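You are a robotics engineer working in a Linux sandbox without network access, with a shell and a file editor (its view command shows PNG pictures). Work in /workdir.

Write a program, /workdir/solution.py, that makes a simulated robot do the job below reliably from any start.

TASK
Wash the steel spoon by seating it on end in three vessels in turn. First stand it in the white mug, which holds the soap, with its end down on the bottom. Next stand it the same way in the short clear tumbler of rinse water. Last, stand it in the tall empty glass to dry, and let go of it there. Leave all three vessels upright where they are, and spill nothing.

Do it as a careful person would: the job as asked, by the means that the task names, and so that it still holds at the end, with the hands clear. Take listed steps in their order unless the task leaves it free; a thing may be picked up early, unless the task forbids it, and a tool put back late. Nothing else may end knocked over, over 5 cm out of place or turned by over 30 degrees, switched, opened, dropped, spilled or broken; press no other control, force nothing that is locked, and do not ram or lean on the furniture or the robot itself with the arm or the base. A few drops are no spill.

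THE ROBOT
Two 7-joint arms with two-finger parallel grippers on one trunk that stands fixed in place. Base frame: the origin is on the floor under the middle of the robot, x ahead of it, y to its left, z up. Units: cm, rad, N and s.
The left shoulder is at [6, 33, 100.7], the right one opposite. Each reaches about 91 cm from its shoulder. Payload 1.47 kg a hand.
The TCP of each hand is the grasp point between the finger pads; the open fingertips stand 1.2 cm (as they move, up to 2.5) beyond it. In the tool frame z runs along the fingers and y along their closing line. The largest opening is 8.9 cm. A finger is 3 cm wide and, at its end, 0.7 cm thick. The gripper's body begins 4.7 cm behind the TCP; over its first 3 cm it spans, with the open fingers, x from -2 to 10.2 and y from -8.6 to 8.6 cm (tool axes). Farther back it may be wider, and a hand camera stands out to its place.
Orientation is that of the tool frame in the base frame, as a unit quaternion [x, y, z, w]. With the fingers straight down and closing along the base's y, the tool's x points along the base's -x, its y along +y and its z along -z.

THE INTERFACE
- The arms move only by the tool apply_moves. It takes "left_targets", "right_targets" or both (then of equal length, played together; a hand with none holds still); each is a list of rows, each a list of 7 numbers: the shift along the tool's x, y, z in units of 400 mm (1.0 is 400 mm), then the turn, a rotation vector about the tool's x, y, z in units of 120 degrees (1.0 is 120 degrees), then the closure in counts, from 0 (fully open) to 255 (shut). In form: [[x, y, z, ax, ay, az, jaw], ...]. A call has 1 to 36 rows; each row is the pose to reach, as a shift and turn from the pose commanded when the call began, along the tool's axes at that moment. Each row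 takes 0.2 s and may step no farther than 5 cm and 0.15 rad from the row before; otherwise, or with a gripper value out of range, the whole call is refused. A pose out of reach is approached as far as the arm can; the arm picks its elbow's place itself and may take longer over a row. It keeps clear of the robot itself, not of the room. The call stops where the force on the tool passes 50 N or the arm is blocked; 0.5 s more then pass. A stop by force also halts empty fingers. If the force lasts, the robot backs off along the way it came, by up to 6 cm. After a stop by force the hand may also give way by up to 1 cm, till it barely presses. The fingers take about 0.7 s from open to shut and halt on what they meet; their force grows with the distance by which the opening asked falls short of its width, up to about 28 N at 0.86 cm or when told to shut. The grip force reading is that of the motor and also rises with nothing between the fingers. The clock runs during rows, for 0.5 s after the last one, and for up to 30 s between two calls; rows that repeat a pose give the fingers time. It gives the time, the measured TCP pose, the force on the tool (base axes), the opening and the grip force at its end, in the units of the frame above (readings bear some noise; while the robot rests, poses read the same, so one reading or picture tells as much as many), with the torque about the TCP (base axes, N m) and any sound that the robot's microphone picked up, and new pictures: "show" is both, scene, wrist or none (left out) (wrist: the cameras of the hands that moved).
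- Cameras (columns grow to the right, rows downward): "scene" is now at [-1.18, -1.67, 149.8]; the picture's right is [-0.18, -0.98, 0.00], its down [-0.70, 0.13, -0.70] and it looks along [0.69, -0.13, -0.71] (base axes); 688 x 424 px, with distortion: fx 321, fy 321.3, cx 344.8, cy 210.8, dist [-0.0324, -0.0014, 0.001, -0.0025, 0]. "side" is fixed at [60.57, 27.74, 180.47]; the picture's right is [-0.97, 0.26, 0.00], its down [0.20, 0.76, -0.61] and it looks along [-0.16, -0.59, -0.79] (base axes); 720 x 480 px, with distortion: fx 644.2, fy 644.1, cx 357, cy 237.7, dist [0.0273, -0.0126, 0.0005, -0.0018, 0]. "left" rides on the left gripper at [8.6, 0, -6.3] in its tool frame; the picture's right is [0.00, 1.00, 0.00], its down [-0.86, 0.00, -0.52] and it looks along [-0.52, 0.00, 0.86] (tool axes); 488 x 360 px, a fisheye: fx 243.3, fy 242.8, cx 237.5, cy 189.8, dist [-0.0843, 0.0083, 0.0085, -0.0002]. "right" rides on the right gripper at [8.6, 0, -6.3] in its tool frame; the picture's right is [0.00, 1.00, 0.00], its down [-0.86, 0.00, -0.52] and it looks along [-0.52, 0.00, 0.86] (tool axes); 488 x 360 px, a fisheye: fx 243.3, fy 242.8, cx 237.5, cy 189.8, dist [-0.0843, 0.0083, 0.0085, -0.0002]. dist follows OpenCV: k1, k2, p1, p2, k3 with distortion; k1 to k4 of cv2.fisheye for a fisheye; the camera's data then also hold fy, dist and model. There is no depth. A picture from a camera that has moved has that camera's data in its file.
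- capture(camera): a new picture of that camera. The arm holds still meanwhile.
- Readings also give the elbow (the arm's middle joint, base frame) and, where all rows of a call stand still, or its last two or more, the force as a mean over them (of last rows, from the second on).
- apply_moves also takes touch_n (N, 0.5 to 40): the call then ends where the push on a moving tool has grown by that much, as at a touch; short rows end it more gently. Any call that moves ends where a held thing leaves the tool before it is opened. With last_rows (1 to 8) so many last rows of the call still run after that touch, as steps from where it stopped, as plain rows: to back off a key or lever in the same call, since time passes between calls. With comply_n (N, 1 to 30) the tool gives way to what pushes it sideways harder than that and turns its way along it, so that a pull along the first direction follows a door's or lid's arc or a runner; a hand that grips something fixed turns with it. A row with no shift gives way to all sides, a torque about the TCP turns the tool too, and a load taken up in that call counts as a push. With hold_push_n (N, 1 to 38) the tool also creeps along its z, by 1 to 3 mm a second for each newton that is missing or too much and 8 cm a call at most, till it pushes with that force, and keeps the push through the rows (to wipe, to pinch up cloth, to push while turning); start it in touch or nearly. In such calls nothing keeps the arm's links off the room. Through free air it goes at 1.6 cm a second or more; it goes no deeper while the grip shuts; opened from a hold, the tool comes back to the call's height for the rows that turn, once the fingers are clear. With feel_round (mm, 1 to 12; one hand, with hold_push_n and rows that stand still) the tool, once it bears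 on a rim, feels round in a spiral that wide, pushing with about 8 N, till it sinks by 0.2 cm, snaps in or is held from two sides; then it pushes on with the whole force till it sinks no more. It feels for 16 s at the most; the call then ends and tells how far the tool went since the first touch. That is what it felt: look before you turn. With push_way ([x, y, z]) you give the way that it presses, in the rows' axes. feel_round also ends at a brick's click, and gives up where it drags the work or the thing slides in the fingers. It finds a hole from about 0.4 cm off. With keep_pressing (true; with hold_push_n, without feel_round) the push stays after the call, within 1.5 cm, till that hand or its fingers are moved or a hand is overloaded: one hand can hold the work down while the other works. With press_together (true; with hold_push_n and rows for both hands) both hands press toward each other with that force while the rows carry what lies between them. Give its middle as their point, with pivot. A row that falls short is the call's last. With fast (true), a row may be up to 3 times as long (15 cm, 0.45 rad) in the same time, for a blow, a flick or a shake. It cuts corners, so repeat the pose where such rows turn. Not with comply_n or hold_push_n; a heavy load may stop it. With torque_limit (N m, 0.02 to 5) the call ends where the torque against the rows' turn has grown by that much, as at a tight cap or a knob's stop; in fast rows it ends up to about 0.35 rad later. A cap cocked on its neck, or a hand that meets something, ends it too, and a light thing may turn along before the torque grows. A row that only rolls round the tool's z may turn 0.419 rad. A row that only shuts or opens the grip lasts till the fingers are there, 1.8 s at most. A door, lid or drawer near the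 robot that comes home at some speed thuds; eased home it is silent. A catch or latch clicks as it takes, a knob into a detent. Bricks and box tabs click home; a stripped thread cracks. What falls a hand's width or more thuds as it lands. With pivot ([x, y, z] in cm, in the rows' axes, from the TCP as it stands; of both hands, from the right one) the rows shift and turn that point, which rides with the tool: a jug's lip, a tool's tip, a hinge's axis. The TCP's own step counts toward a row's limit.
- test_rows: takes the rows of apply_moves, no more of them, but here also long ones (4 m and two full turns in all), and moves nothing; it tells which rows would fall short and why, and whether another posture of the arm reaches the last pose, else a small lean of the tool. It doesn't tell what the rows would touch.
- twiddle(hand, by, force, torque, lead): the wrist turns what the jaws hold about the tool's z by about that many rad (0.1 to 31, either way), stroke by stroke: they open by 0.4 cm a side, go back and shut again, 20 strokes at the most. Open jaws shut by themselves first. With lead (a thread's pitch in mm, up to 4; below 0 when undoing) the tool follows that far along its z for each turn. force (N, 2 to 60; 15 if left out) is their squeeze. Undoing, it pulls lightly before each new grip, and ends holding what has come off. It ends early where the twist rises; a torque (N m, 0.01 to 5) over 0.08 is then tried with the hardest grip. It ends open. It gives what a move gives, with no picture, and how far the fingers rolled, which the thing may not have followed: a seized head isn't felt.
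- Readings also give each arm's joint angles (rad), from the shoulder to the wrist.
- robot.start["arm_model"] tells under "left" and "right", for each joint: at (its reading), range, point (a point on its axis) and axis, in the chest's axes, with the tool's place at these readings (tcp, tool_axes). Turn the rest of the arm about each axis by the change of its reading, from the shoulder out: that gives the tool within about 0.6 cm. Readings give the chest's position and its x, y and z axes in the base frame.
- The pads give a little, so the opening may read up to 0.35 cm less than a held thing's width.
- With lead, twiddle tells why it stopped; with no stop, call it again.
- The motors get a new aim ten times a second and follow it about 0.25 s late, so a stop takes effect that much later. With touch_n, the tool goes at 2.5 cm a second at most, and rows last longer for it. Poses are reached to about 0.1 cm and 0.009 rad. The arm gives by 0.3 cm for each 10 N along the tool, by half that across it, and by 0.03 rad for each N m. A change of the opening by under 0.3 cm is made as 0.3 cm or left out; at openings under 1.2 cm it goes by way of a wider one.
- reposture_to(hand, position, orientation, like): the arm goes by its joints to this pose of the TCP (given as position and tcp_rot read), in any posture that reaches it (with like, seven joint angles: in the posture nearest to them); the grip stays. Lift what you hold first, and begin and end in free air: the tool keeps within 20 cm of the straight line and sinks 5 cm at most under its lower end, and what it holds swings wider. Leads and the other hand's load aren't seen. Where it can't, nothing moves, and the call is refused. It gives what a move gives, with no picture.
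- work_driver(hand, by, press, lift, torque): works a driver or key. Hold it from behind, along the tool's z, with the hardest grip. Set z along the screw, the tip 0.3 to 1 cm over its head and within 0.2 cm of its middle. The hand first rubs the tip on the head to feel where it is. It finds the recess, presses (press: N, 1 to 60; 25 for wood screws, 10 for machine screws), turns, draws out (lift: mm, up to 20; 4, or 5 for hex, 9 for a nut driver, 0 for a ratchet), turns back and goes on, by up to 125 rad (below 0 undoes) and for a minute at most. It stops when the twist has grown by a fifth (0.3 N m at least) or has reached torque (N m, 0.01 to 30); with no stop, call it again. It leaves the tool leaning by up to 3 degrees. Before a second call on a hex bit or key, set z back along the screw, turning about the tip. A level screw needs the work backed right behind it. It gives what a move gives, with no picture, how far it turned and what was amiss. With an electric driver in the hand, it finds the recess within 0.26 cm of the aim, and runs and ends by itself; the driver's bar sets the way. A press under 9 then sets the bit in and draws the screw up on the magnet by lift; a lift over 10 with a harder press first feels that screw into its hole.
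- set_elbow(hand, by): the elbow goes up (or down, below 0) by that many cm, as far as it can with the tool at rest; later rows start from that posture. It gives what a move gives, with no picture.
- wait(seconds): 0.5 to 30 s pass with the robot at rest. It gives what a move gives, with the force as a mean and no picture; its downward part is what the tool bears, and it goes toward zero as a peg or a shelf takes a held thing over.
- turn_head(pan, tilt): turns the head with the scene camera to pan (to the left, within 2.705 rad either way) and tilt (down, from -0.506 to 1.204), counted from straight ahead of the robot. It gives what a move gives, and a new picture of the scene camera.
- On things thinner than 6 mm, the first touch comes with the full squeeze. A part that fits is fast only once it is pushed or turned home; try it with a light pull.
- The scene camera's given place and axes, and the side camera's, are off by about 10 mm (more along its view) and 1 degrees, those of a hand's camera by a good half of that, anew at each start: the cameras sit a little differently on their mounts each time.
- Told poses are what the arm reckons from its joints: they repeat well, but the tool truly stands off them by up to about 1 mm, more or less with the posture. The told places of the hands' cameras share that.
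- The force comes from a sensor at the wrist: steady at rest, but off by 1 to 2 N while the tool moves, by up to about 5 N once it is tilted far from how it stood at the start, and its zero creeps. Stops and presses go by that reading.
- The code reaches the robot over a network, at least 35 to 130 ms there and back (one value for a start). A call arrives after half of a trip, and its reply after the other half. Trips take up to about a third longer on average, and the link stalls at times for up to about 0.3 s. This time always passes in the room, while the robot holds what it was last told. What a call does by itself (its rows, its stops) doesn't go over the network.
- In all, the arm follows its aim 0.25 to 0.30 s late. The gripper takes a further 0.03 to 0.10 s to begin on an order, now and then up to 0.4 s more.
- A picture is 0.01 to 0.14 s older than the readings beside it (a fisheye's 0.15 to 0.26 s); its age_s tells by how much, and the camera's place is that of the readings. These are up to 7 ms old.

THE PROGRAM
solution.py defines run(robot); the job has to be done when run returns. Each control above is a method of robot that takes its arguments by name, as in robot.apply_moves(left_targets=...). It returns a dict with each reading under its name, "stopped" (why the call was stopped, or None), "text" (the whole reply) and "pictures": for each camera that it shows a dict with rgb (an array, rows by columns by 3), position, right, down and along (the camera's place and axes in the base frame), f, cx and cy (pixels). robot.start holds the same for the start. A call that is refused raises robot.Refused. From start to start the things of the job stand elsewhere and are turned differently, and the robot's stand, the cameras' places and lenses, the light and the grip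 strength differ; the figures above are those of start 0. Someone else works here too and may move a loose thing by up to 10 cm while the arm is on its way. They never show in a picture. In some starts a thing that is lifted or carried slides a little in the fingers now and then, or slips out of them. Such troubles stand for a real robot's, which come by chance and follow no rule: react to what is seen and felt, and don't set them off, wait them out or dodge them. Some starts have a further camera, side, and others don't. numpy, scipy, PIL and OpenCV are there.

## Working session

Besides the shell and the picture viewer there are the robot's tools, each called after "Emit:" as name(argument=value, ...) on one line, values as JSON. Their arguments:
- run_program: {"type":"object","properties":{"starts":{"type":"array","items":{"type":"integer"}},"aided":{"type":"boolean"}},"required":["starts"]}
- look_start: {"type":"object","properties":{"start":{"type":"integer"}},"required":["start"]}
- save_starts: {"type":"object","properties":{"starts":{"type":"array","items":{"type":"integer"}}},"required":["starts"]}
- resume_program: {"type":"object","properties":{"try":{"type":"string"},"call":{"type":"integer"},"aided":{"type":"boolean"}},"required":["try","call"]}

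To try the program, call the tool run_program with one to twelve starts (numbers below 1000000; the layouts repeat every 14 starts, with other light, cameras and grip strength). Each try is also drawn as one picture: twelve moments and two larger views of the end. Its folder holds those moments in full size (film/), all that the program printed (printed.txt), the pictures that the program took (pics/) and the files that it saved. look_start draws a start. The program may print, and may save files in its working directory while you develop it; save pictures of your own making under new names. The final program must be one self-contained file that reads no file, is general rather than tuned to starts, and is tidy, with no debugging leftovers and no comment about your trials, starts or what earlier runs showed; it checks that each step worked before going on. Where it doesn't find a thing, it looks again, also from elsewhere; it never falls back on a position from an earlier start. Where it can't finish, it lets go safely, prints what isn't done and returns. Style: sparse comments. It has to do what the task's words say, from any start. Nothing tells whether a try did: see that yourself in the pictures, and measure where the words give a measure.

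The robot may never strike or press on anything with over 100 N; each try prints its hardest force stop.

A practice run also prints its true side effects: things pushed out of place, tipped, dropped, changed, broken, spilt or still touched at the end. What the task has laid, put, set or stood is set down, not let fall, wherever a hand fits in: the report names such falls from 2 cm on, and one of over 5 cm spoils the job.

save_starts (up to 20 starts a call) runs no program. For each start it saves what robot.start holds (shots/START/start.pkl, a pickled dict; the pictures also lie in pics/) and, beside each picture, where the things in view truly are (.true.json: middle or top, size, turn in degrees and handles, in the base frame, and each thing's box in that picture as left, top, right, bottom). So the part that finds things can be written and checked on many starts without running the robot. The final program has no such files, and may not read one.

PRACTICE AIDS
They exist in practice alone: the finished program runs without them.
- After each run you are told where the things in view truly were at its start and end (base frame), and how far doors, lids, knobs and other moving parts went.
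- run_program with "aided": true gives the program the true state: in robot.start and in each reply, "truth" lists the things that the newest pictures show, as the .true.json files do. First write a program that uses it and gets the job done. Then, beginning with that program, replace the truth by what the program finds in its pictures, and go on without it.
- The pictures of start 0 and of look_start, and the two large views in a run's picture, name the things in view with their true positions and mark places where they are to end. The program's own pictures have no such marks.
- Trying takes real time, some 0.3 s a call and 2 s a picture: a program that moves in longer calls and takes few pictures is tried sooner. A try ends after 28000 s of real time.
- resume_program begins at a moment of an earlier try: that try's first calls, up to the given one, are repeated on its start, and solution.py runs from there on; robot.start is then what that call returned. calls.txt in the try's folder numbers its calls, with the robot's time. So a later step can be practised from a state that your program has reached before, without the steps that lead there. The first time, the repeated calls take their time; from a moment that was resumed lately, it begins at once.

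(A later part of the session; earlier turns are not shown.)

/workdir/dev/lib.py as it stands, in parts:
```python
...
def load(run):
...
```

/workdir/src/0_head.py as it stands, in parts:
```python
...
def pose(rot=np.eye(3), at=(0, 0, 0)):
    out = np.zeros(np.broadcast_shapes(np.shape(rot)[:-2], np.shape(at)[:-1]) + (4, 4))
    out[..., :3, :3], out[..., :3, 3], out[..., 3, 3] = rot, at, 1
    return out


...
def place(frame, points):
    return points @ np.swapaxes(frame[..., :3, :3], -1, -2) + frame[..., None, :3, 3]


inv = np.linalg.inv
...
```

Emit:
run_program(starts=[0,1,2,4,5,6,7,8,11,12,13,17], aided=true)

```text
start 0: the program ran to its end; ended at 228 s after 162 calls; force stops 0; side effects: none; picture: runs/007_start0/film.png
truly, at the start (base frame, cm): spoon middle [68.9, -17.5, 92.4], turned -6.0 degrees; mug middle [48.5, -27.3, 96.2], turned 85.0 degrees; tumbler middle [47.4, -12.6, 96.1], turned -142.0 degrees; tall glass middle [65.6, -30.2, 99.0], turned 143.0 degrees; black pot middle [55.6, 19.5, 96.8], turned -163.0 degrees
truly, at the end (base frame, cm): spoon middle [65.4, -29.2, 101.7], turned -118.0 degrees; mug middle [48.5, -27.3, 96.2], turned 85.0 degrees; tumbler middle [47.4, -12.6, 96.1], turned -142.0 degrees; tall glass middle [64.7, -30.5, 99.0], turned 144.0 degrees; black pot middle [55.6, 19.5, 96.8], turned -163.0 degrees; dishwasher start button middle [45.4, -28.0, 78.9], slid to -0.0 (shut 0.0, open 0.2); dishwasher power button middle [45.4, 6.0, 78.9], slid to -0.0 (shut 0.0, open 0.2); dishwasher program dial middle [44.5, 0.0, 79.5], turned to 0.0 degrees (shut 0.0, open 240.0); colander middle [80.3, 16.5, 98.5], turned -148.0 degrees
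truly, parts that move: dishwasher program dial turns from 0 (shut) to 240 (open) degrees: 0 at the start, 0 to 0 on the way, 0 at the end; dishwasher power button slides from 0 (shut) to 2 (open) mm: -0 at the start, -0 to -0 on the way, -0 at the end; dishwasher start button slides from 0 (shut) to 2 (open) mm: -0 at the start, -0 to -0 on the way, -0 at the end; upper light switch turns from 0 (shut) to 36 (open) degrees: 36 at the start, 36 to 36 on the way, 36 at the end
  posture off 32 [-1.33 -1.55  2.25 -0.48  1.75 -2.31 -1.93] [ 2.69  1.16 -2.58  2.37  0.61  1.08  1.44]
left to do: []
real 512 cpu 26

start 1: the program ran to its end; ended at 167 s after 123 calls; force stops 0; side effects: spoon is still touched; picture: runs/007_start1/film.png
truly, at the start (base frame, cm): spoon middle [62.0, -9.0, 92.4], turned 180.0 degrees; mug middle [48.6, -31.1, 96.2], turned 97.0 degrees; tumbler middle [54.5, -17.5, 96.1], turned -70.0 degrees; tall glass middle [64.2, -36.8, 99.0], turned 179.0 degrees; black pot middle [55.6, 14.5, 96.8], turned -163.0 degrees
truly, at the end (base frame, cm): spoon middle [47.5, -16.4, 115.6], turned 49.0 degrees; mug middle [48.6, -31.1, 96.2], turned 97.0 degrees; tumbler middle [54.5, -17.5, 96.1], turned -70.0 degrees; tall glass middle [64.2, -36.8, 99.0], turned 179.0 degrees; black pot middle [55.6, 14.5, 96.8], turned -163.0 degrees; colander middle [80.3, 11.5, 98.5], turned -148.0 degrees; dishwasher program dial middle [44.5, -5.0, 79.5], turned to 0.0 degrees (shut 0.0, open 240.0); lid middle [81.2, -33.0, 111.7], turned -158.0 degrees
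truly, parts that move: dishwasher program dial turns from 0 (shut) to 240 (open) degrees: 0 at the start, 0 to 0 on the way, 0 at the end; upper light switch turns from 0 (shut) to 36 (open) degrees: 36 at the start, 36 to 36 on the way, 36 at the end
neither arm reaches all vessels
neither arm reaches all vessels
neither arm reaches all vessels
neither arm reaches all vessels
neither arm reaches all vessels
left to do: ['tumbler', 'tall glass']
real 376 cpu 29

start 2: the program ran to its end; ended at 215 s after 163 calls; force stops 0; side effects: none; picture: runs/007_start2/film.png
truly, at the start (base frame, cm): spoon middle [67.0, -4.0, 92.4], turned 180.0 degrees; mug middle [69.2, -33.1, 96.2], turned -13.0 degrees; tumbler middle [59.9, -20.3, 96.1], turned -9.0 degrees; tall glass middle [75.8, -13.6, 99.0], turned -122.0 degrees; black pot middle [60.6, 19.5, 96.8], turned -163.0 degrees
truly, at the end (base frame, cm): spoon middle [74.9, -12.5, 101.7], turned -88.0 degrees; mug middle [69.2, -33.1, 96.2], turned -13.0 degrees; tumbler middle [59.9, -20.3, 96.1], turned -9.0 degrees; tall glass middle [75.3, -14.0, 99.0], turned -123.0 degrees; black pot middle [60.6, 19.5, 96.8], turned -163.0 degrees; colander middle [85.3, 16.5, 98.5], turned -148.0 degrees; dishwasher program dial middle [49.5, 0.0, 79.5], turned to 0.0 degrees (shut 0.0, open 240.0); lid middle [86.2, -28.0, 111.7], turned -158.0 degrees
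truly, parts that move: dishwasher program dial turns from 0 (shut) to 240 (open) degrees: 0 at the start, 0 to 0 on the way, 0 at the end; upper light switch turns from 0 (shut) to 36 (open) degrees: 36 at the start, 36 to 36 on the way, 36 at the end; far dish cupboard door turns from 0 (shut) to 88 (open) degrees: 0 at the start, 0 to 0 on the way, 0 at the end; near dish cupboard door turns from 0 (shut) to 105 (open) degrees: 0 at the start, 0 to 0 on the way, 0 at the end
REFUSED 131 reposture_to it found no way there; nothing moved
  posture off 154 [-0.07 -0.23 -0.1   0.01  0.34 -0.03 -0.23] [-1.15  1.16  1.86  1.8  -0.32  0.93 -1.77]
left to do: []
real 486 cpu 23

start 4: the program ran to its end; ended at 236 s after 168 calls; force stops 0; side effects: none; picture: runs/007_start4/film.png
truly, at the start (base frame, cm): spoon middle [65.4, -23.5, 92.4], turned -13.0 degrees; mug middle [51.3, -37.1, 96.2], turned 101.0 degrees; tumbler middle [44.7, -13.1, 96.1], turned 27.0 degrees; tall glass middle [64.8, -35.2, 99.0], turned 157.0 degrees; black pot middle [50.6, 14.5, 96.8], turned -163.0 degrees
truly, at the end (base frame, cm): spoon middle [65.8, -34.5, 101.6], turned -147.0 degrees; mug middle [51.3, -37.1, 96.2], turned 101.0 degrees; tumbler middle [44.7, -13.1, 96.1], turned 27.0 degrees; tall glass middle [64.8, -35.2, 99.0], turned 158.0 degrees; black pot middle [50.6, 14.5, 96.8], turned -163.0 degrees; colander middle [75.3, 11.5, 98.5], turned -148.0 degrees; dishwasher power button middle [40.4, 1.0, 78.9], slid to -0.0 (shut 0.0, open 0.2); dishwasher program dial middle [39.5, -5.0, 79.5], turned to 0.0 degrees (shut 0.0, open 240.0); dishwasher start button middle [40.4, -33.0, 78.9], slid to -0.0 (shut 0.0, open 0.2); lid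 middle [76.2, -33.0, 111.7], turned -158.0 degrees
truly, parts that move: dishwasher program dial turns from 0 (shut) to 240 (open) degrees: 0 at the start, 0 to 0 on the way, 0 at the end; dishwasher power button slides from 0 (shut) to 2 (open) mm: -0 at the start, -0 to -0 on the way, -0 at the end; dishwasher start button slides from 0 (shut) to 2 (open) mm: -0 at the start, -0 to -0 on the way, -0 at the end; upper light switch turns from 0 (shut) to 36 (open) degrees: 36 at the start, 36 to 36 on the way, 36 at the end
  posture off 23 [-0.5  -0.    0.52  0.   -0.01 -0.    0.01] [ 0.75  0.02 -0.51  1.32  0.27  1.64 -1.77]
REFUSED 34 reposture_to it found no way there; nothing moved
  posture off 90 [ 0.11 -0.32  0.25 -0.03 -0.37  0.11  0.25] [ 1.48  0.91 -1.94  1.42 -0.15  1.59 -1.42]
  posture off 91 [-0.04 -0.22  0.25 -0.01 -0.23  0.1   0.16] [ 1.27  0.86 -1.58  1.41 -0.37  1.71 -1.7 ]
  posture off 110 [ 0.05 -0.53 -0.85 -0.03  0.83  0.06 -0.43] [-0.5   1.42  1.92  1.09 -0.32  1.66 -0.45]
  posture off 156 [-0.14 -0.23 -0.03  0.03  0.35 -0.11 -0.24] [-1.19  1.31  2.07  2.08 -0.62  0.89 -1.56]
left to do: []
real 502 cpu 25

start 5: the program ran to its end; ended at 264 s after 189 calls; force stops 0; side effects: none; picture: runs/007_start5/film.png
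truly, at the start (base frame, cm): spoon middle [62.0, -4.0, 92.4], turned 180.0 degrees; mug middle [62.1, -33.5, 96.2], turned -19.0 degrees; tumbler middle [56.1, -19.6, 96.1], turned 170.0 degrees; tall glass middle [71.0, -13.8, 99.0], turned 174.0 degrees; black pot middle [55.6, 19.5, 96.8], turned -163.0 degrees
truly, at the end (base frame, cm): spoon middle [71.0, -12.2, 101.8], turned -84.0 degrees; mug middle [62.1, -33.5, 96.2], turned -19.0 degrees; tumbler middle [56.1, -19.6, 96.1], turned 170.0 degrees; tall glass middle [71.0, -13.8, 99.0], turned 174.0 degrees; black pot middle [55.6, 19.5, 96.8], turned -163.0 degrees; colander middle [80.3, 16.5, 98.5], turned -148.0 degrees; dishwasher power button middle [45.4, 6.0, 78.9], slid to -0.0 (shut 0.0, open 0.2); dishwasher start button middle [45.4, -28.0, 78.9], slid to -0.0 (shut 0.0, open 0.2); dishwasher program dial middle [44.5, 0.0, 79.5], turned to 0.0 degrees (shut 0.0, open 240.0); lid middle [81.2, -28.0, 111.7], turned -158.0 degrees
truly, parts that move: dishwasher program dial turns from 0 (shut) to 240 (open) degrees: 0 at the start, 0 to 0 on the way, 0 at the end; dishwasher power button slides from 0 (shut) to 2 (open) mm: -0 at the start, -0 to -0 on the way, -0 at the end; dishwasher start button slides from 0 (shut) to 2 (open) mm: -0 at the start, -0 to -0 on the way, -0 at the end; far dish cupboard door turns from 0 (shut) to 88 (open) degrees: 0 at the start, 0 to 0 on the way, 0 at the end
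  ! 60 reposture_to 88.9 ['stopped (right hand): the held thing left the tool; the commanded pose is now the measured one']
the spoon slipped out
left to do: []
real 585 cpu 36

start 6: the program crashed; ended at 217 s after 195 calls; force stops 0; side effects: spoon on the floor; spoon was dropped, not set down; picture: runs/007_start6/film.png
truly, at the start (base frame, cm): spoon middle [62.0, -9.0, 92.4], turned 180.0 degrees; mug middle [51.4, -35.3, 96.2], turned 7.0 degrees; tumbler middle [53.2, -20.0, 96.1], turned 96.0 degrees; tall glass middle [67.7, -29.8, 99.0], turned 114.0 degrees; black pot middle [55.6, 14.5, 96.8], turned -163.0 degrees
truly, at the end (base frame, cm): spoon middle [25.4, -14.7, 57.1], turned 81.0 degrees; mug middle [51.4, -35.3, 96.2], turned 7.0 degrees; tumbler middle [53.2, -20.0, 96.1], turned 96.0 degrees; tall glass middle [67.7, -29.8, 99.0], turned 114.0 degrees; black pot middle [55.6, 14.5, 96.8], turned -163.0 degrees; lid middle [81.2, -33.0, 111.7], turned -158.0 degrees; colander middle [80.3, 11.5, 98.5], turned -148.0 degrees; dressing bottle middle [81.2, -33.0, 101.9], turned -158.0 degrees; dishwasher program dial middle [44.5, -5.0, 79.5], turned to 0.0 degrees (shut 0.0, open 240.0); lid middle [88.0, -17.0, 100.9], turned 180.0 degrees; parsley jar middle [88.0, -17.0, 96.4], turned 180.0 degrees
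truly, parts that move: dishwasher program dial turns from 0 (shut) to 240 (open) degrees: 0 at the start, 0 to 0 on the way, 0 at the end
  ! 195 reposture_to 217.3 ['heard: thud', 'stopped (right hand): the held thing left the tool; the commanded pose is now the measured one']
real 473 cpu 36
Traceback (most recent call last):
  File "solution.py", line 1012, in run
    with contextlib.redirect_stdout(buf): _run(r)
                                          ~~~~^^^
  File "solution.py", line 947, in run
    Washer(robot).wash()
    ~~~~~~~~~~~~~~~~~~^^
  File "solution.py", line 941, in wash
    self.stand_by(arm)
    ~~~~~~~~~~~~~^^^^^
  File "solution.py", line 882, in stand_by
    self.watch(arm, LOOKOUT[arm.name])
    ~~~~~~~~~~^^^^^^^^^^^^^^^^^^^^^^^^
  File "solution.py", line 682, in watch
    self.aim_camera(arm, eye + offsets, 0.15 * norm(offsets, axis=1), target, avoid)
    ~~~~~~~~~~~~~~~^^^^^^^^^^^^^^^^^^^^^^^^^^^^^^^^^^^^^^^^^^^^^^^^^^^^^^^^^^^^^^^^^
  File "solution.py", line 676, in aim_camera
    self.go(arm, q[np.argmin(cost + 0.3 * norm(q - arm.q, axis=1))])
    ~~~~~~~^^^^^^^^^^^^^^^^^^^^^^^^^^^^^^^^^^^^^^^^^^^^^^^^^^^^^^^^^
  File "solution.py", line 630, in go
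    self.reposture(arm, part)
    ~~~~~~~~~~~~~~^^^^^^^^^^^
  File "solution.py", line 635, in reposture
    stopped = self.call("reposture_to", hand=arm.name, position=tool[:3, 3].tolist(), like=q.tolist(),
  File "solution.py", line 615, in call
    raise SpoonLost("the spoon slipped out")
<run_path>.SpoonLost: the spoon slipped out

start 7: the program ran to its end; ended at 162 s after 126 calls; force stops 0; side effects: spoon is still touched; picture: runs/007_start7/film.png
truly, at the start (base frame, cm): spoon middle [62.0, -4.0, 92.4], turned 180.0 degrees; mug middle [53.7, -32.9, 96.2], turned 132.0 degrees; tumbler middle [56.8, -18.8, 96.1], turned -145.0 degrees; tall glass middle [77.2, -15.6, 99.0], turned 6.0 degrees; black pot middle [55.6, 19.5, 96.8], turned -163.0 degrees
truly, at the end (base frame, cm): spoon middle [43.8, -23.5, 116.6], turned -47.0 degrees; mug middle [53.7, -32.9, 96.2], turned 132.0 degrees; tumbler middle [56.8, -18.8, 96.1], turned -145.0 degrees; tall glass middle [77.2, -15.6, 99.0], turned 6.0 degrees; black pot middle [55.6, 19.5, 96.8], turned -163.0 degrees; colander middle [80.3, 16.5, 98.5], turned -148.0 degrees; dishwasher power button middle [45.4, 6.0, 78.9], slid to -0.0 (shut 0.0, open 0.2); dishwasher program dial middle [44.5, 0.0, 79.5], turned to 0.0 degrees (shut 0.0, open 240.0); lid middle [81.2, -28.0, 111.7], turned -158.0 degrees
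truly, parts that move: dishwasher program dial turns from 0 (shut) to 240 (open) degrees: 0 at the start, 0 to 0 on the way, 0 at the end; dishwasher power button slides from 0 (shut) to 2 (open) mm: -0 at the start, -0 to -0 on the way, -0 at the end
neither arm reaches all vessels
neither arm reaches all vessels
neither arm reaches all vessels
neither arm reaches all vessels
neither arm reaches all vessels
left to do: ['tumbler', 'tall glass']
real 372 cpu 28

start 8: the program ran to its end; ended at 238 s after 186 calls; force stops 0; side effects: none; picture: runs/007_start8/film.png
truly, at the start (base frame, cm): spoon middle [67.0, -9.0, 92.4], turned 180.0 degrees; mug middle [60.1, -37.8, 96.2], turned 34.0 degrees; tumbler middle [54.2, -20.6, 96.1], turned -173.0 degrees; tall glass middle [71.8, -23.3, 99.0], turned 10.0 degrees; black pot middle [60.6, 14.5, 96.8], turned -163.0 degrees
truly, at the end (base frame, cm): spoon middle [71.7, -22.3, 101.7], turned -117.0 degrees; mug middle [60.1, -37.8, 96.2], turned 34.0 degrees; tumbler middle [54.2, -20.6, 96.1], turned -173.0 degrees; tall glass middle [71.1, -23.6, 99.0], turned 9.0 degrees; black pot middle [60.6, 14.5, 96.8], turned -163.0 degrees; dishwasher start button middle [50.4, -33.0, 78.9], slid to -0.0 (shut 0.0, open 0.2); dishwasher program dial middle [49.5, -5.0, 79.5], turned to 0.0 degrees (shut 0.0, open 240.0); dishwasher power button middle [50.4, 1.0, 78.9], slid to -0.0 (shut 0.0, open 0.2); colander middle [85.3, 11.5, 98.5], turned -148.0 degrees; lid middle [86.2, -33.0, 111.7], turned -158.0 degrees
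truly, parts that move: dishwasher program dial turns from 0 (shut) to 240 (open) degrees: 0 at the start, 0 to 0 on the way, 0 at the end; dishwasher power button slides from 0 (shut) to 2 (open) mm: -0 at the start, -0 to -0 on the way, -0 at the end; dishwasher start button slides from 0 (shut) to 2 (open) mm: -0 at the start, -0 to -0 on the way, -0 at the end; upper light switch turns from 0 (shut) to 36 (open) degrees: 36 at the start, 36 to 36 on the way, 36 at the end
  ! 56 apply_moves 71.1 ['stopped in row 7 (left hand): the held thing left the tool; the commanded pose is now the measured one']
the spoon slipped out
left to do: []
real 551 cpu 30

start 11: the program ran to its end; ended at 318 s after 241 calls; force stops 0; side effects: spoon is still touched; picture: runs/007_start11/film.png
truly, at the start (base frame, cm): spoon middle [56.5, -8.3, 92.4], turned -179.0 degrees; mug middle [63.6, -31.5, 96.2], turned -63.0 degrees; tumbler middle [56.3, -17.7, 96.1], turned -114.0 degrees; tall glass middle [74.4, -17.7, 99.0], turned -88.0 degrees; black pot middle [55.6, 19.5, 96.8], turned -163.0 degrees
truly, at the end (base frame, cm): spoon middle [51.5, 12.2, 113.1], turned 90.0 degrees; mug middle [63.6, -31.5, 96.2], turned -63.0 degrees; tumbler middle [56.3, -17.7, 96.1], turned -114.0 degrees; tall glass middle [74.4, -17.7, 99.0], turned -88.0 degrees; black pot middle [55.6, 19.5, 96.8], turned -163.0 degrees; colander middle [80.3, 16.5, 98.5], turned -148.0 degrees; dishwasher power button middle [45.4, 6.0, 78.9], slid to -0.0 (shut 0.0, open 0.2); dishwasher program dial middle [44.5, 0.0, 79.5], turned to 0.0 degrees (shut 0.0, open 240.0); dishwasher start button middle [45.4, -28.0, 78.9], slid to -0.0 (shut 0.0, open 0.2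); lid middle [81.2, -28.0, 111.7], turned -158.0 degrees
truly, parts that move: dishwasher program dial turns from 0 (shut) to 240 (open) degrees: 0 at the start, 0 to 0 on the way, 0 at the end; dishwasher power button slides from 0 (shut) to 2 (open) mm: -0 at the start, -0 to -0 on the way, -0 at the end; dishwasher start button slides from 0 (shut) to 2 (open) mm: -0 at the start, -0 to -0 on the way, -0 at the end; near dish cupboard door turns from 0 (shut) to 105 (open) degrees: 0 at the start, 0 to 0 on the way, 0 at the end; far dish cupboard door turns from 0 (shut) to 88 (open) degrees: 0 at the start, 0 to 0 on the way, 0 at the end
3 -0.6  -0.73  0.12] [ 1.5   1.24 -2.42  1.96  1.67  1.87 -0.1 ]
  posture off 75 [ 0.93 -0.8   0.08  0.01 -0.79 -0.98  0.03] [ 1.38  1.4  -2.44  2.03  1.93  1.93 -0.99]
  posture off 76 [ 1.12 -1.04  0.1  -0.03 -0.96 -1.22 -0.13] [ 1.26  1.57 -2.45  2.1   2.18  2.   -1.89]
  posture off 77 [-0.16 -2.11  1.85  0.04 -2.13 -1.84  0.29] [ 1.14  1.73 -2.46  2.18  2.43  2.06 -2.79]
the second hand missed the spoon
the second hand missed the spoon
the second hand missed the spoon
the second hand missed the spoon
  posture off 151 [ 0.01  0.18 -0.17 -0.01  0.25  0.02 -0.15] [ 2.61 -1.25 -1.51  1.41 -0.01  1.24 -0.55]
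the second hand missed the spoon
the second hand missed the spoon
the second hand missed the spoon
  posture off 213 [-0.37 -0.01  0.39 -0.   -0.   -0.02 -0.01] [ 1.86  0.03 -1.03  1.53  1.44 -0.21 -2.25]
the second hand missed the spoon
left to do: ['mug', 'tumbler', 'tall glass']
real 649 cpu 56

start 12: the program ran to its end; ended at 227 s after 159 calls; force stops 0; side effects: none; picture: runs/007_start12/film.png
truly, at the start (base frame, cm): spoon middle [62.0, -4.0, 92.4], turned 180.0 degrees; mug middle [59.6, -30.8, 96.2], turned -176.0 degrees; tumbler middle [54.1, -17.0, 96.1], turned -166.0 degrees; tall glass middle [68.3, -14.4, 99.0], turned -48.0 degrees; black pot middle [55.6, 19.5, 96.8], turned -163.0 degrees
truly, at the end (base frame, cm): spoon middle [68.3, -13.0, 101.7], turned -96.0 degrees; mug middle [59.6, -30.8, 96.2], turned -176.0 degrees; tumbler middle [54.1, -17.0, 96.1], turned -166.0 degrees; tall glass middle [68.3, -14.4, 99.0], turned -48.0 degrees; black pot middle [55.6, 19.5, 96.8], turned -163.0 degrees; colander middle [80.3, 16.5, 98.5], turned -148.0 degrees; dishwasher power button middle [45.4, 6.0, 78.9], slid to -0.0 (shut 0.0, open 0.2); dishwasher program dial middle [44.5, 0.0, 79.5], turned to 0.0 degrees (shut 0.0, open 240.0); lid middle [81.2, -28.0, 111.7], turned -158.0 degrees
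truly, parts that move: dishwasher program dial turns from 0 (shut) to 240 (open) degrees: 0 at the start, 0 to 0 on the way, 0 at the end; dishwasher power button slides from 0 (shut) to 2 (open) mm: -0 at the start, -0 to -0 on the way, -0 at the end; far dish cupboard door turns from 0 (shut) to 88 (open) degrees: 0 at the start, 0 to 0 on the way, 0 at the end; dishwasher start button slides from 0 (shut) to 2 (open) mm: -0 at the start, -0 to -0 on the way, -0 at the end
no clear way for the right arm
no clear way for the right arm
left to do: []
real 528 cpu 44

start 13: the program ran to its end; ended at 219 s after 164 calls; force stops 0; side effects: none; picture: runs/007_start13/film.png
truly, at the start (base frame, cm): spoon middle [57.0, -9.0, 92.4], turned 180.0 degrees; mug middle [53.4, -33.4, 96.2], turned -98.0 degrees; tumbler middle [40.3, -36.5, 96.1], turned -84.0 degrees; tall glass middle [58.4, -19.7, 99.0], turned 169.0 degrees; black pot middle [50.6, 14.5, 96.8], turned -163.0 degrees
truly, at the end (base frame, cm): spoon middle [59.1, -18.2, 101.8], turned -114.0 degrees; mug middle [53.4, -33.4, 96.2], turned -98.0 degrees; tumbler middle [40.3, -36.5, 96.1], turned -84.0 degrees; tall glass middle [58.4, -19.7, 99.0], turned 169.0 degrees; black pot middle [50.6, 14.5, 96.8], turned -163.0 degrees; colander middle [75.3, 11.5, 98.5], turned -148.0 degrees; dishwasher start button middle [40.4, -33.0, 78.9], slid to -0.0 (shut 0.0, open 0.2); dishwasher power button middle [40.4, 1.0, 78.9], slid to -0.0 (shut 0.0, open 0.2); dishwasher program dial middle [39.5, -5.0, 79.5], turned to 0.0 degrees (shut 0.0, open 240.0); lid middle [76.2, -33.0, 111.7], turned -158.0 degrees; lid middle [83.0, -17.0, 100.9], turned 180.0 degrees
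truly, parts that move: dishwasher program dial turns from 0 (shut) to 240 (open) degrees: 0 at the start, 0 to 0 on the way, 0 at the end; dishwasher power button slides from 0 (shut) to 2 (open) mm: -0 at the start, -0 to -0 on the way, -0 at the end; dishwasher start button slides from 0 (shut) to 2 (open) mm: -0 at the start, -0 to -0 on the way, -0 at the end; upper light switch turns from 0 (shut) to 36 (open) degrees: 36 at the start, 36 to 36 on the way, 36 at the end; far dish cupboard door turns from 0 (shut) to 88 (open) degrees: 0 at the start, 0 to 0 on the way, 0 at the end
  posture off 33 [ 0.42  0.15 -0.11  0.03 -0.41 -0.16  0.35] [-0.44 -1.35  0.42  2.49  0.61  1.19  1.24]
left to do: []
real 520 cpu 26

start 17: the program ran to its end; ended at 240 s after 184 calls; force stops 0; side effects: none; picture: runs/007_start17/film.png
truly, at the start (base frame, cm): spoon middle [82.3, 14.1, 92.4], turned -173.0 degrees; mug middle [67.7, -9.8, 96.2], turned -5.0 degrees; tumbler middle [64.2, 10.2, 96.1], turned -94.0 degrees; tall glass middle [82.8, 2.4, 99.0], turned 53.0 degrees
truly, at the end (base frame, cm): spoon middle [82.0, 2.0, 101.7], turned 77.0 degrees; mug middle [67.7, -9.8, 96.2], turned -5.0 degrees; tumbler middle [64.2, 10.2, 96.1], turned -94.0 degrees; tall glass middle [82.2, 3.4, 99.0], turned 55.0 degrees; black pot middle [70.6, 44.5, 96.8], turned -163.0 degrees; colander middle [95.3, 41.5, 98.5], turned -148.0 degrees; dishwasher program dial middle [59.5, 25.0, 79.5], turned to 0.0 degrees (shut 0.0, open 240.0)
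truly, parts that move: dishwasher program dial turns from 0 (shut) to 240 (open) degrees: 0 at the start, 0 to 0 on the way, 0 at the end
left to do: []
real 518 cpu 26
```

```bash
cd /workdir/runs; for i in 1 7 5 8 6; do echo == $i; head -32 007_start$i/out.txt | cut -c1-130; done; echo == 11; head -20 007_start11/out.txt | cut -c1-130
```

```text
== 1
[40] pick 6.01
[40] picker left [-0.41  0.   -0.91  6.15  0.    2.89]
[50] touched 0.03
[56] gap 1.04
[57] meeting 5.87 [11.33 22.26 33.08 22.97 26.06 18.64]
[74] truth in model [-0.02  0.14 -0.24 -0.02  0.06 -0.04] [108.4, 126.2] 1.04
[77] taken 0.36 1.04 [ 0.7 -3.  -0.3] [0.01 0.13 0.08]
[79] dip mug 0.27 [-0.03 -0.39  0.29  1.9  -0.55  1.38  1.38]
[94] truth in model [0.4  0.12 0.49 0.41 0.04 0.25] [102.9, 122.0] 0.36
[97] bottom 0.13 stopped in row 15 (r [-0.1 -0.3  0.1]
[101] truth in model [0.46 0.08 0.52 0.37 0.   0.26] [92.1, 111.1] 0.36
[102] dip tumbler 0.07 [ 0.18 -0.23  0.31  1.81 -0.52  1.16  1.17]
[115] truth in model [0.51 0.11 0.48 0.42 0.01 0.33] [102.7, 121.8] 0.36
neither arm reaches all vessels
neither arm reaches all vessels
neither arm reaches all vessels
neither arm reaches all vessels
neither arm reaches all vessels
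left to do: ['tumbler', 'tall glass']
== 7
[40] pick 4.31
[40] picker left [-0.21  0.   -0.98  7.14  0.    2.76]
[50] touched 0.0
[56] gap 1.01
[57] meeting 3.78 [15.64 29.37 17.18 34.1  33.59 16.95]
[74] truth in model [-0.05  0.06 -0.05 -0.1   0.05  0.02] [106.1, 111.1] 1.01
[77] taken 0.36 1.01 [ 1.6 -1.9 -0.3] [ 0.03  0.2  -0.01]
[79] dip mug 0.62 [ 2.06  0.7  -2.04  2.03 -0.57  0.94 -1.81]
[93] truth in model [-0.14  0.19  0.28 -0.14  0.15  0.16] [103.6, 122.6] 0.36
[96] bottom -0.44 stopped in row 19 (r [0.6 0.3 0.3]
[100] truth in model [-0.1   0.18  0.31 -0.19  0.18  0.1 ] [92.1, 111.1] 0.36
[101] dip tumbler 0.1 [ 2.14  0.64 -1.85  1.88 -0.59  0.98 -1.77]
[114] truth in model [-0.17  0.2   0.25 -0.16  0.13  0.18] [103.3, 122.3] 0.36
neither arm reaches all vessels
neither arm reaches all vessels
neither arm reaches all vessels
neither arm reaches all vessels
neither arm reaches all vessels
left to do: ['tumbler', 'tall glass']
== 5
[40] pick 4.28
[40] picker right [ 0.   0.  -1.   7.5  0.   2.5]
[51] touched -0.01
[57] gap 0.99
[58] meeting 3.33 [23.84 36.34 24.03  7.15 32.04 16.2 ]
  ! 60 reposture_to 88.9 ['stopped (right hand): the held thing left the tool; the commanded pose is now the measured one']
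the spoon slipped out
[63] pick 4.48
[63] picker left [-0.41  0.   -0.91  9.15  0.    2.89]
[77] touched -0.06
[83] gap 0.85
[84] meeting 3.83 [ 7.22 29.24 27.29 21.38 38.08 18.34]
[103] truth in model [-0.43 -0.03 -0.17 -0.46 -0.06 -0.08] [107.9, 121.2] 0.82
[106] taken 0.41 0.82 [ 1.9 -1.7 -0.3] [-0.01  0.19  0.02]
[108] dip mug 0.39 [ 1.83  0.28 -1.8   1.61 -0.3   1.18 -2.24]
[124] truth in model [-0.04  0.34  0.12 -0.14  0.27  0.07] [103.5, 122.6] 0.37
[127] bottom -0.36 stopped in row 19 (r [ 0.  -0.7  0. ]
[131] truth in model [-0.02  0.32  0.14 -0.12  0.24  0.07] [92.1, 111.2] 0.37
[132] dip tumbler 0.06 [ 1.92  0.36 -1.66  1.52 -0.29  1.37 -2.05]
[145] truth in model [-0.11  0.27  0.11 -0.1   0.13 -0.  ] [103.2, 122.3] 0.37
[148] bottom -0.4 stopped in row 19 (r [ 0.3 -0.5 -0.1]
[152] truth in model [-0.05  0.25  0.12 -0.15  0.18  0.07] [92.6, 111.7] 0.37
[153] dip tall glass 1.42 [ 0.63  0.37 -0.37  1.   -0.14  1.15 -2.82]
[166] truth in model [-0.08  0.27  0.18 -0.07  0.17  0.09] [109.0, 128.1] 0.37
[169] bottom 0.06 stopped in row 14 (r [-0.4 -0.4 -0.7]
[173] truth in model [-0.07  0.25  0.1  -0.06  0.15  0.03] [93.0, 112.1] 0.37
left to do: []
== 8
[40] pick 5.12
[40] picker left [-0.67  0.   -0.74 11.06 -0.    2.86]
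[49] touched -0.03
[55] gap 0.68
  ! 56 apply_moves 71.1 ['stopped in row 7 (left hand): the held thing left the tool; the commanded pose is now the measured one']
the spoon slipped out
[59] pick 4.73
[59] picker left [-0.41 -0.   -0.91  8.15  0.    2.89]
[70] touched -0.0
[76] gap 0.92
[77] meeting 4.83 [ 0.11 26.49 24.41 18.32 30.68 27.42]
[97] truth in model [-0.    0.01 -0.1   0.03  0.01  0.01] [113.9, 120.9] 0.92
[100] taken 0.36 0.92 [ 1.3 -2.4  0.7] [ 0.07  0.22 -0.02]
[102] dip mug 0.53 [ 0.92 -0.27 -0.63  1.85 -1.01  1.22 -1.88]
[119] truth in model [ 0.54 -0.37  0.52  0.55 -0.44  0.31] [102.9, 121.9] 0.32
[122] bottom 0.19 stopped in row 13 (r [0.1 0.9 0.5]
[126] truth in model [ 0.54 -0.46  0.55  0.54 -0.46  0.31] [92.1, 111.1] 0.28
[127] dip tumbler 0.09 [ 1.29 -0.31 -0.56  1.88 -1.03  1.36 -1.77]
[141] truth in model [ 0.73 -0.96  0.88  0.74 -0.94  0.54] [102.4, 121.4] 0.24
[144] bottom 0.38 stopped in row 13 (r [1.  1.4 0.4]
[148] truth in model [ 0.71 -0.85  0.77  0.72 -0.87  0.56] [92.6, 111.6] 0.24
[149] dip tall glass 1.02 [ 0.89  0.39 -0.78  1.13 -0.37  1.11 -2.34]
[162] truth in model [ 0.69 -0.75  0.84  0.7  -0.82  0.56] [108.2, 127.2] 0.24
[165] bottom 0.37 stopped in row 12 (r [1.3 1.  0.5]
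[169] truth in model [ 0.71 -0.68  0.74  0.72 -0.74  0.44] [92.5, 111.6] 0.24
left to do: []
== 6
[38] pick 5.01
[38] picker left [-0.41  0.   -0.91  7.15  0.    2.89]
[48] touched 0.03
[54] gap 0.96
[55] meeting 3.9 [17.81 20.13 17.48 22.03 34.56  5.98]
[72] truth in model [-0.03  0.03 -0.27 -0.11  0.08  0.03] [95.7, 110.7] 0.96
[75] taken 0.41 0.96 [ 1.6 -1.7 -0.5] [-0.04 -0.08  0.11]
[77] dip mug 0.48 [ 0.4  -0.29 -0.19  1.74  2.67 -0.91  0.64]
[91] truth in model [0.53 1.27 1.01 0.54 1.17 0.66] [102.8, 122.0] 0.24
[93] bottom 8.7 stopped in row 7 (ri [ 0.4  0.2 -0.9]
[94] dip mug 0.25 [ 0.4  -0.29 -0.19  1.74  2.67 -0.91  0.64]
[107] truth in model [0.59 1.16 0.94 0.6  1.08 0.68] [102.9, 122.0] 0.24
[109] bottom 7.37 stopped in row 11 (r [ 0.6  0.  -0.8]
[110] dip mug 0.25 [ 0.4  -0.29 -0.19  1.74  2.67 -0.91  0.64]
[123] truth in model [0.65 1.3  1.17 0.66 1.42 0.85] [102.7, 121.9] 0.24
[125] bottom 9.06 stopped in row 7 (ri [ 0.5 -0.2  0.1]
[126] dip mug 0.26 [ 0.4  -0.29 -0.19  1.74  2.67 -0.91  0.64]
[139] truth in model [0.67 1.25 1.18 0.68 1.46 0.82] [102.7, 121.9] 0.24
[141] bottom 9.01 stopped in row 7 (ri [ 0.6  0.  -0.3]
[142] dip mug 0.25 [ 0.4  -0.29 -0.19  1.74  2.67 -0.91  0.64]
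[155] truth in model [0.6  1.33 1.21 0.62 1.41 0.8 ] [102.7, 121.8] 0.24
[157] bottom 9.07 stopped in row 7 (ri [0.4 0.1 0.1]
[158] dip mug 0.26 [ 0.4  -0.29 -0.19  1.74  2.67 -0.91  0.64]
[171] truth in model [0.68 1.33 1.28 0.7  1.55 0.92] [102.6, 121.8] 0.19
[173] bottom 9.06 stopped in row 7 (ri [0.5 0.1 0.1]
[174] dip mug 0.25 [ 0.4  -0.29 -0.19  1.74  2.67 -0.91  0.64]
[187] truth in model [0.77 1.44 1.29 0.78 1.65 0.93] [102.6, 121.8] 0.19
[189] bottom 9.07 stopped in row 6 (ri [ 0.5 -0.2 -0.1]
  ! 195 reposture_to 217.3 ['heard: thud', 'stopped (right hand): the held thing left the tool; the commanded pose is now the meas
== 11
[41] pick 4.33
[41] picker left [-0.67  0.   -0.74 11.06  0.    2.86]
[59] touched 0.06
[65] gap 0.67
[66] meeting 127.19 [ 6.48 29.59 16.33 24.24 34.34 20.86]
[66] meeting 4.59 [23.5  25.83 24.43 19.18 41.26 14.35]
  posture off 72 [ 0.28 -0.18 -0.01  0.03 -0.22 -0.23  0.1 ] [ 1.74  0.91 -2.39  1.81  1.17  1.74  1.7 ]
  posture off 73 [ 0.52 -0.37  0.01  0.03 -0.42 -0.47  0.15] [ 1.62  1.08 -2.41  1.88  1.42  1.8   0.8 ]
  posture off 74 [ 0.72 -0.57  0.04  0.03 -0.6  -0.73  0.12] [ 1.5   1.24 -2.42  1.96  1.67  1.87 -0.1 ]
  posture off 75 [ 0.93 -0.8   0.08  0.01 -0.79 -0.98  0.03] [ 1.38  1.4  -2.44  2.03  1.93  1.93 -0.99]
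  posture off 76 [ 1.12 -1.04  0.1  -0.03 -0.96 -1.22 -0.13] [ 1.26  1.57 -2.45  2.1   2.18  2.   -1.89]
  posture off 77 [-0.16 -2.11  1.85  0.04 -2.13 -1.84  0.29] [ 1.14  1.73 -2.46  2.18  2.43  2.06 -2.79]
[85] truth in model [ 0.12  0.07 -0.24  0.19  0.03 -0.99] [106.4, 115.2] 0.67
[87] taken 3.4 0.67 [ 1.  -1.2  1.8] [ 0.06 -0.04 -1.18]
the second hand missed the spoon
[89] meeting 3.2 [21.23 25.12 22.85 15.18 41.33 15.17]
[105] truth in model [ 0.05  0.07 -0.24  0.15  0.02 -0.95] [106.8, 114.2] 0.67
[107] taken 3.4 0.67 [ 0.9 -1.2  1.6] [ 0.03  0.05 -1.33]
the second hand missed the spoon
[109] meeting 3.78 [29.13 26.63 25.92 17.33 37.76 16.16]
```

```bash
cd /workdir/dev; cat > e7.py <<'E'
from lib import *
import sys
for a in sys.argv[1:]:
    run,h,n0,n1=a.split(':'); log,_=pickle.load(open(f'../runs/{run}/log.pkl','rb')); print('==',a); last=None
    for n,(name,k,r) in enumerate(log):
        T=[t for t in r.get('truth',[]) if t['name']=='spoon']
        if int(n0)<=n<=int(n1) and 'left_position' in r and T:
            t=T[0]; F=pose(Rotation.from_quat(r[h+'_tcp_rot']).as_matrix(),r[h+'_position']); p=place(inv(F),np.array([t['centre'],t['handles'][0]])).ravel()
            if last is None or np.abs(p-last).max()>.2:
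                print(n,name,k.get('hand',[x[:5] for x in k][:1]),r['time'],p.round(1),r[h+'_finger_gap'],r[h+'_grasp_force'],r[h+'_wrist_force'],t['centre'],t['yaw'],t['foot_top_z']); last=p
E
python3 e7.py 007_start1:right:74:100 007_start6:right:73:125 007_start8:right:99:150 007_start5:right:56:64 007_start8:left:54:60 007_start11:left:62:86 006_start9:left:50:70 | cut -c1-190
```

```text
== 007_start1:right:74:100
75 apply_moves ['right'] 102.0 [-5.1  0.4 11.7 -3.5 -0.   9.7] 3.4 0.1 [-0.2, -0.3, -0.3] [59.6, -18.9, 117.3] 8.0 [108.4, 126.2]
76 apply_moves ['right'] 105.1 [-5.1  0.4  6.6 -3.5 -0.1  4.7] 3.4 0.1 [-0.3, -0.7, -0.2] [59.6, -18.9, 117.3] 8.0 [108.3, 126.2]
77 apply_moves ['right'] 106.7 [-5.1 -0.3  6.7 -3.4 -0.5  4.7] 0.36 25.9 [0.7, -3.0, -0.3] [59.7, -18.4, 117.5] 18.0 [108.9, 126.2]
84 reposture_to right 118.7 [-5.4 -0.6  7.1 -3.7 -0.6  5.2] 0.36 26.0 [-0.6, -0.5, -0.5] [60.5, -25.8, 118.0] 5.0 [109.1, 127.0]
== 007_start6:right:73:125
73 apply_moves ['right'] 93.9 [ 6.  -0.4 10.7  4.   0.1  9. ] 3.41 0.0 [1.0, 0.1, -0.5] [62.3, -15.6, 103.2] 73.0 [95.7, 110.7]
74 apply_moves ['right'] 96.9 [ 6.  -0.4  5.7  4.   0.   4. ] 3.41 0.0 [1.0, 0.0, -0.3] [62.3, -15.6, 103.2] 73.0 [95.7, 110.7]
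75 apply_moves ['right'] 98.7 [6.1 0.2 5.7 4.1 0.3 4. ] 0.41 24.2 [1.6, -1.7, -0.5] [62.3, -15.3, 103.6] 74.0 [97.0, 110.3]
80 reposture_to right 107.7 [6.4 0.4 5.7 4.4 0.3 4. ] 0.36 24.1 [1.7, -1.5, -0.9] [69.0, -18.5, 117.3] 58.0 [110.4, 124.1]
81 reposture_to right 108.9 [7.1 0.7 5.2 5.  0.6 3.7] 0.29 23.7 [0.8, 0.5, -0.6] [60.6, -22.2, 117.8] 60.0 [110.0, 125.6]
82 reposture_to right 110.1 [7.4 0.9 5.2 5.3 0.9 3.6] 0.24 23.6 [0.3, 0.4, -0.7] [51.1, -26.5, 118.6] 53.0 [110.0, 127.3]
109 apply_moves ['right'] 133.4 [7.2 0.9 5.4 5.2 0.9 3.8] 0.24 23.5 [0.6, 0.0, -0.8] [49.1, -34.1, 108.7] 72.0 [99.2, 118.2]
113 reposture_to right 140.2 [7.4 1.1 5.3 5.5 1.  3.5] 0.24 23.1 [0.3, 0.3, -0.8] [50.0, -32.9, 118.3] -10.0 [108.7, 128.0]
== 007_start8:right:99:150
99 apply_moves ['right'] 128.6 [ 6.   0.2  5.9  4.  -0.   4.3] 3.4 0.1 [-0.6, 0.2, 0.4] [56.5, -14.1, 117.4] 9.0 [113.9, 120.9]
100 apply_moves ['right'] 130.4 [ 6.  -0.3  5.9  4.  -0.4  4.2] 0.36 25.3 [1.3, -2.4, 0.7] [56.5, -13.9, 117.4] 12.0 [114.0, 120.8]
106 reposture_to right 141.3 [ 6.  -0.5  6.3  4.1 -0.5  4.4] 0.36 25.9 [-0.2, 1.2, 0.6] [57.2, -15.2, 115.0] 28.0 [111.9, 118.1]
111 reposture_to right 147.4 [ 6.7 -0.8  5.9  4.7 -0.7  4.2] 0.32 25.7 [0.2, 0.5, -0.4] [57.6, -39.2, 112.5] -117.0 [102.9, 122.0]
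134 apply_moves ['right'] 175.5 [ 7.2 -1.1  5.7  5.1 -0.9  4. ] 0.24 24.8 [0.0, 0.9, -0.8] [49.8, -19.3, 112.9] -125.0 [103.4, 122.4]
== 007_start5:right:56:64
56 apply_moves ['right'] 76.3 [-1.9  0.   1.6  0.7  0.   1.7] 2.79 0.0 [0.3, 0.2, -0.5] [62.0, -4.0, 92.4] 180.0 [91.5, 93.3]
60 reposture_to right 88.9 [ 5.9  3.  19.5  8.5  3.1 20.2] 0.0 21.1 [-1.1, 0.9, 0.3] [71.2, 1.4, 92.4] -167.0 [91.4, 93.4]
64 reposture_to right 95.1 [  3.5 -10.7  19.2   5.3 -12.5  20. ] 0.0 21.2 [0.3, 0.4, -0.5] [71.2, 1.4, 92.4] -167.0 [91.4, 93.4]
== 007_start8:left:54:60
54 apply_moves ['left_'] 67.8 [-0.1 -0.   2.5  1.8 -0.   4.3] 2.76 0.4 [0.5, 0.0, 0.2] [67.0, -9.0, 92.4] 180.0 [91.5, 93.3]
56 apply_moves ['left_'] 71.1 [-2.1  0.1  5.9 -0.3  0.2  7.7] 0.0 22.4 [0.5, 0.2, -0.1] [67.7, -9.1, 92.4] 179.0 [91.5, 93.3]
== 007_start11:left:62:86
64 apply_moves ['left_'] 82.0 [-0.2  0.1  2.5  1.7  0.   4.4] 2.77 0.0 [-0.5, 0.7, -0.1] [56.5, -8.3, 92.4] -179.0 [91.5, 93.3]
77 reposture_to right 110.3 [-0.4  0.2  2.7  0.8  0.1  5.1] 0.67 27.8 [-1.7, 0.9, -0.4] [63.6, -4.7, 110.9] 101.0 [106.4, 115.3]
== 006_start9:left:50:70
50 apply_moves ['left_'] 65.8 [-0.2 -0.1  2.3 -2.5 -0.1  1. ] 2.8 0.0 [0.0, -0.3, 0.8] [71.7, -9.7, 92.4] 0.0 [91.5, 93.3]
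53 apply_moves ['left_'] 71.8 [-0.6 -0.1  2.7 -2.4  0.   0.9] 0.81 27.9 [-0.2, -0.2, -0.8] [71.6, -9.6, 99.8] 0.0 [97.0, 102.6]
63 reposture_to left 98.4 [-1.2  0.   2.5 -2.9 -0.   0.6] 0.76 28.0 [-0.5, -0.2, -0.8] [64.8, -8.4, 108.7] -36.0 [104.1, 113.2]
```

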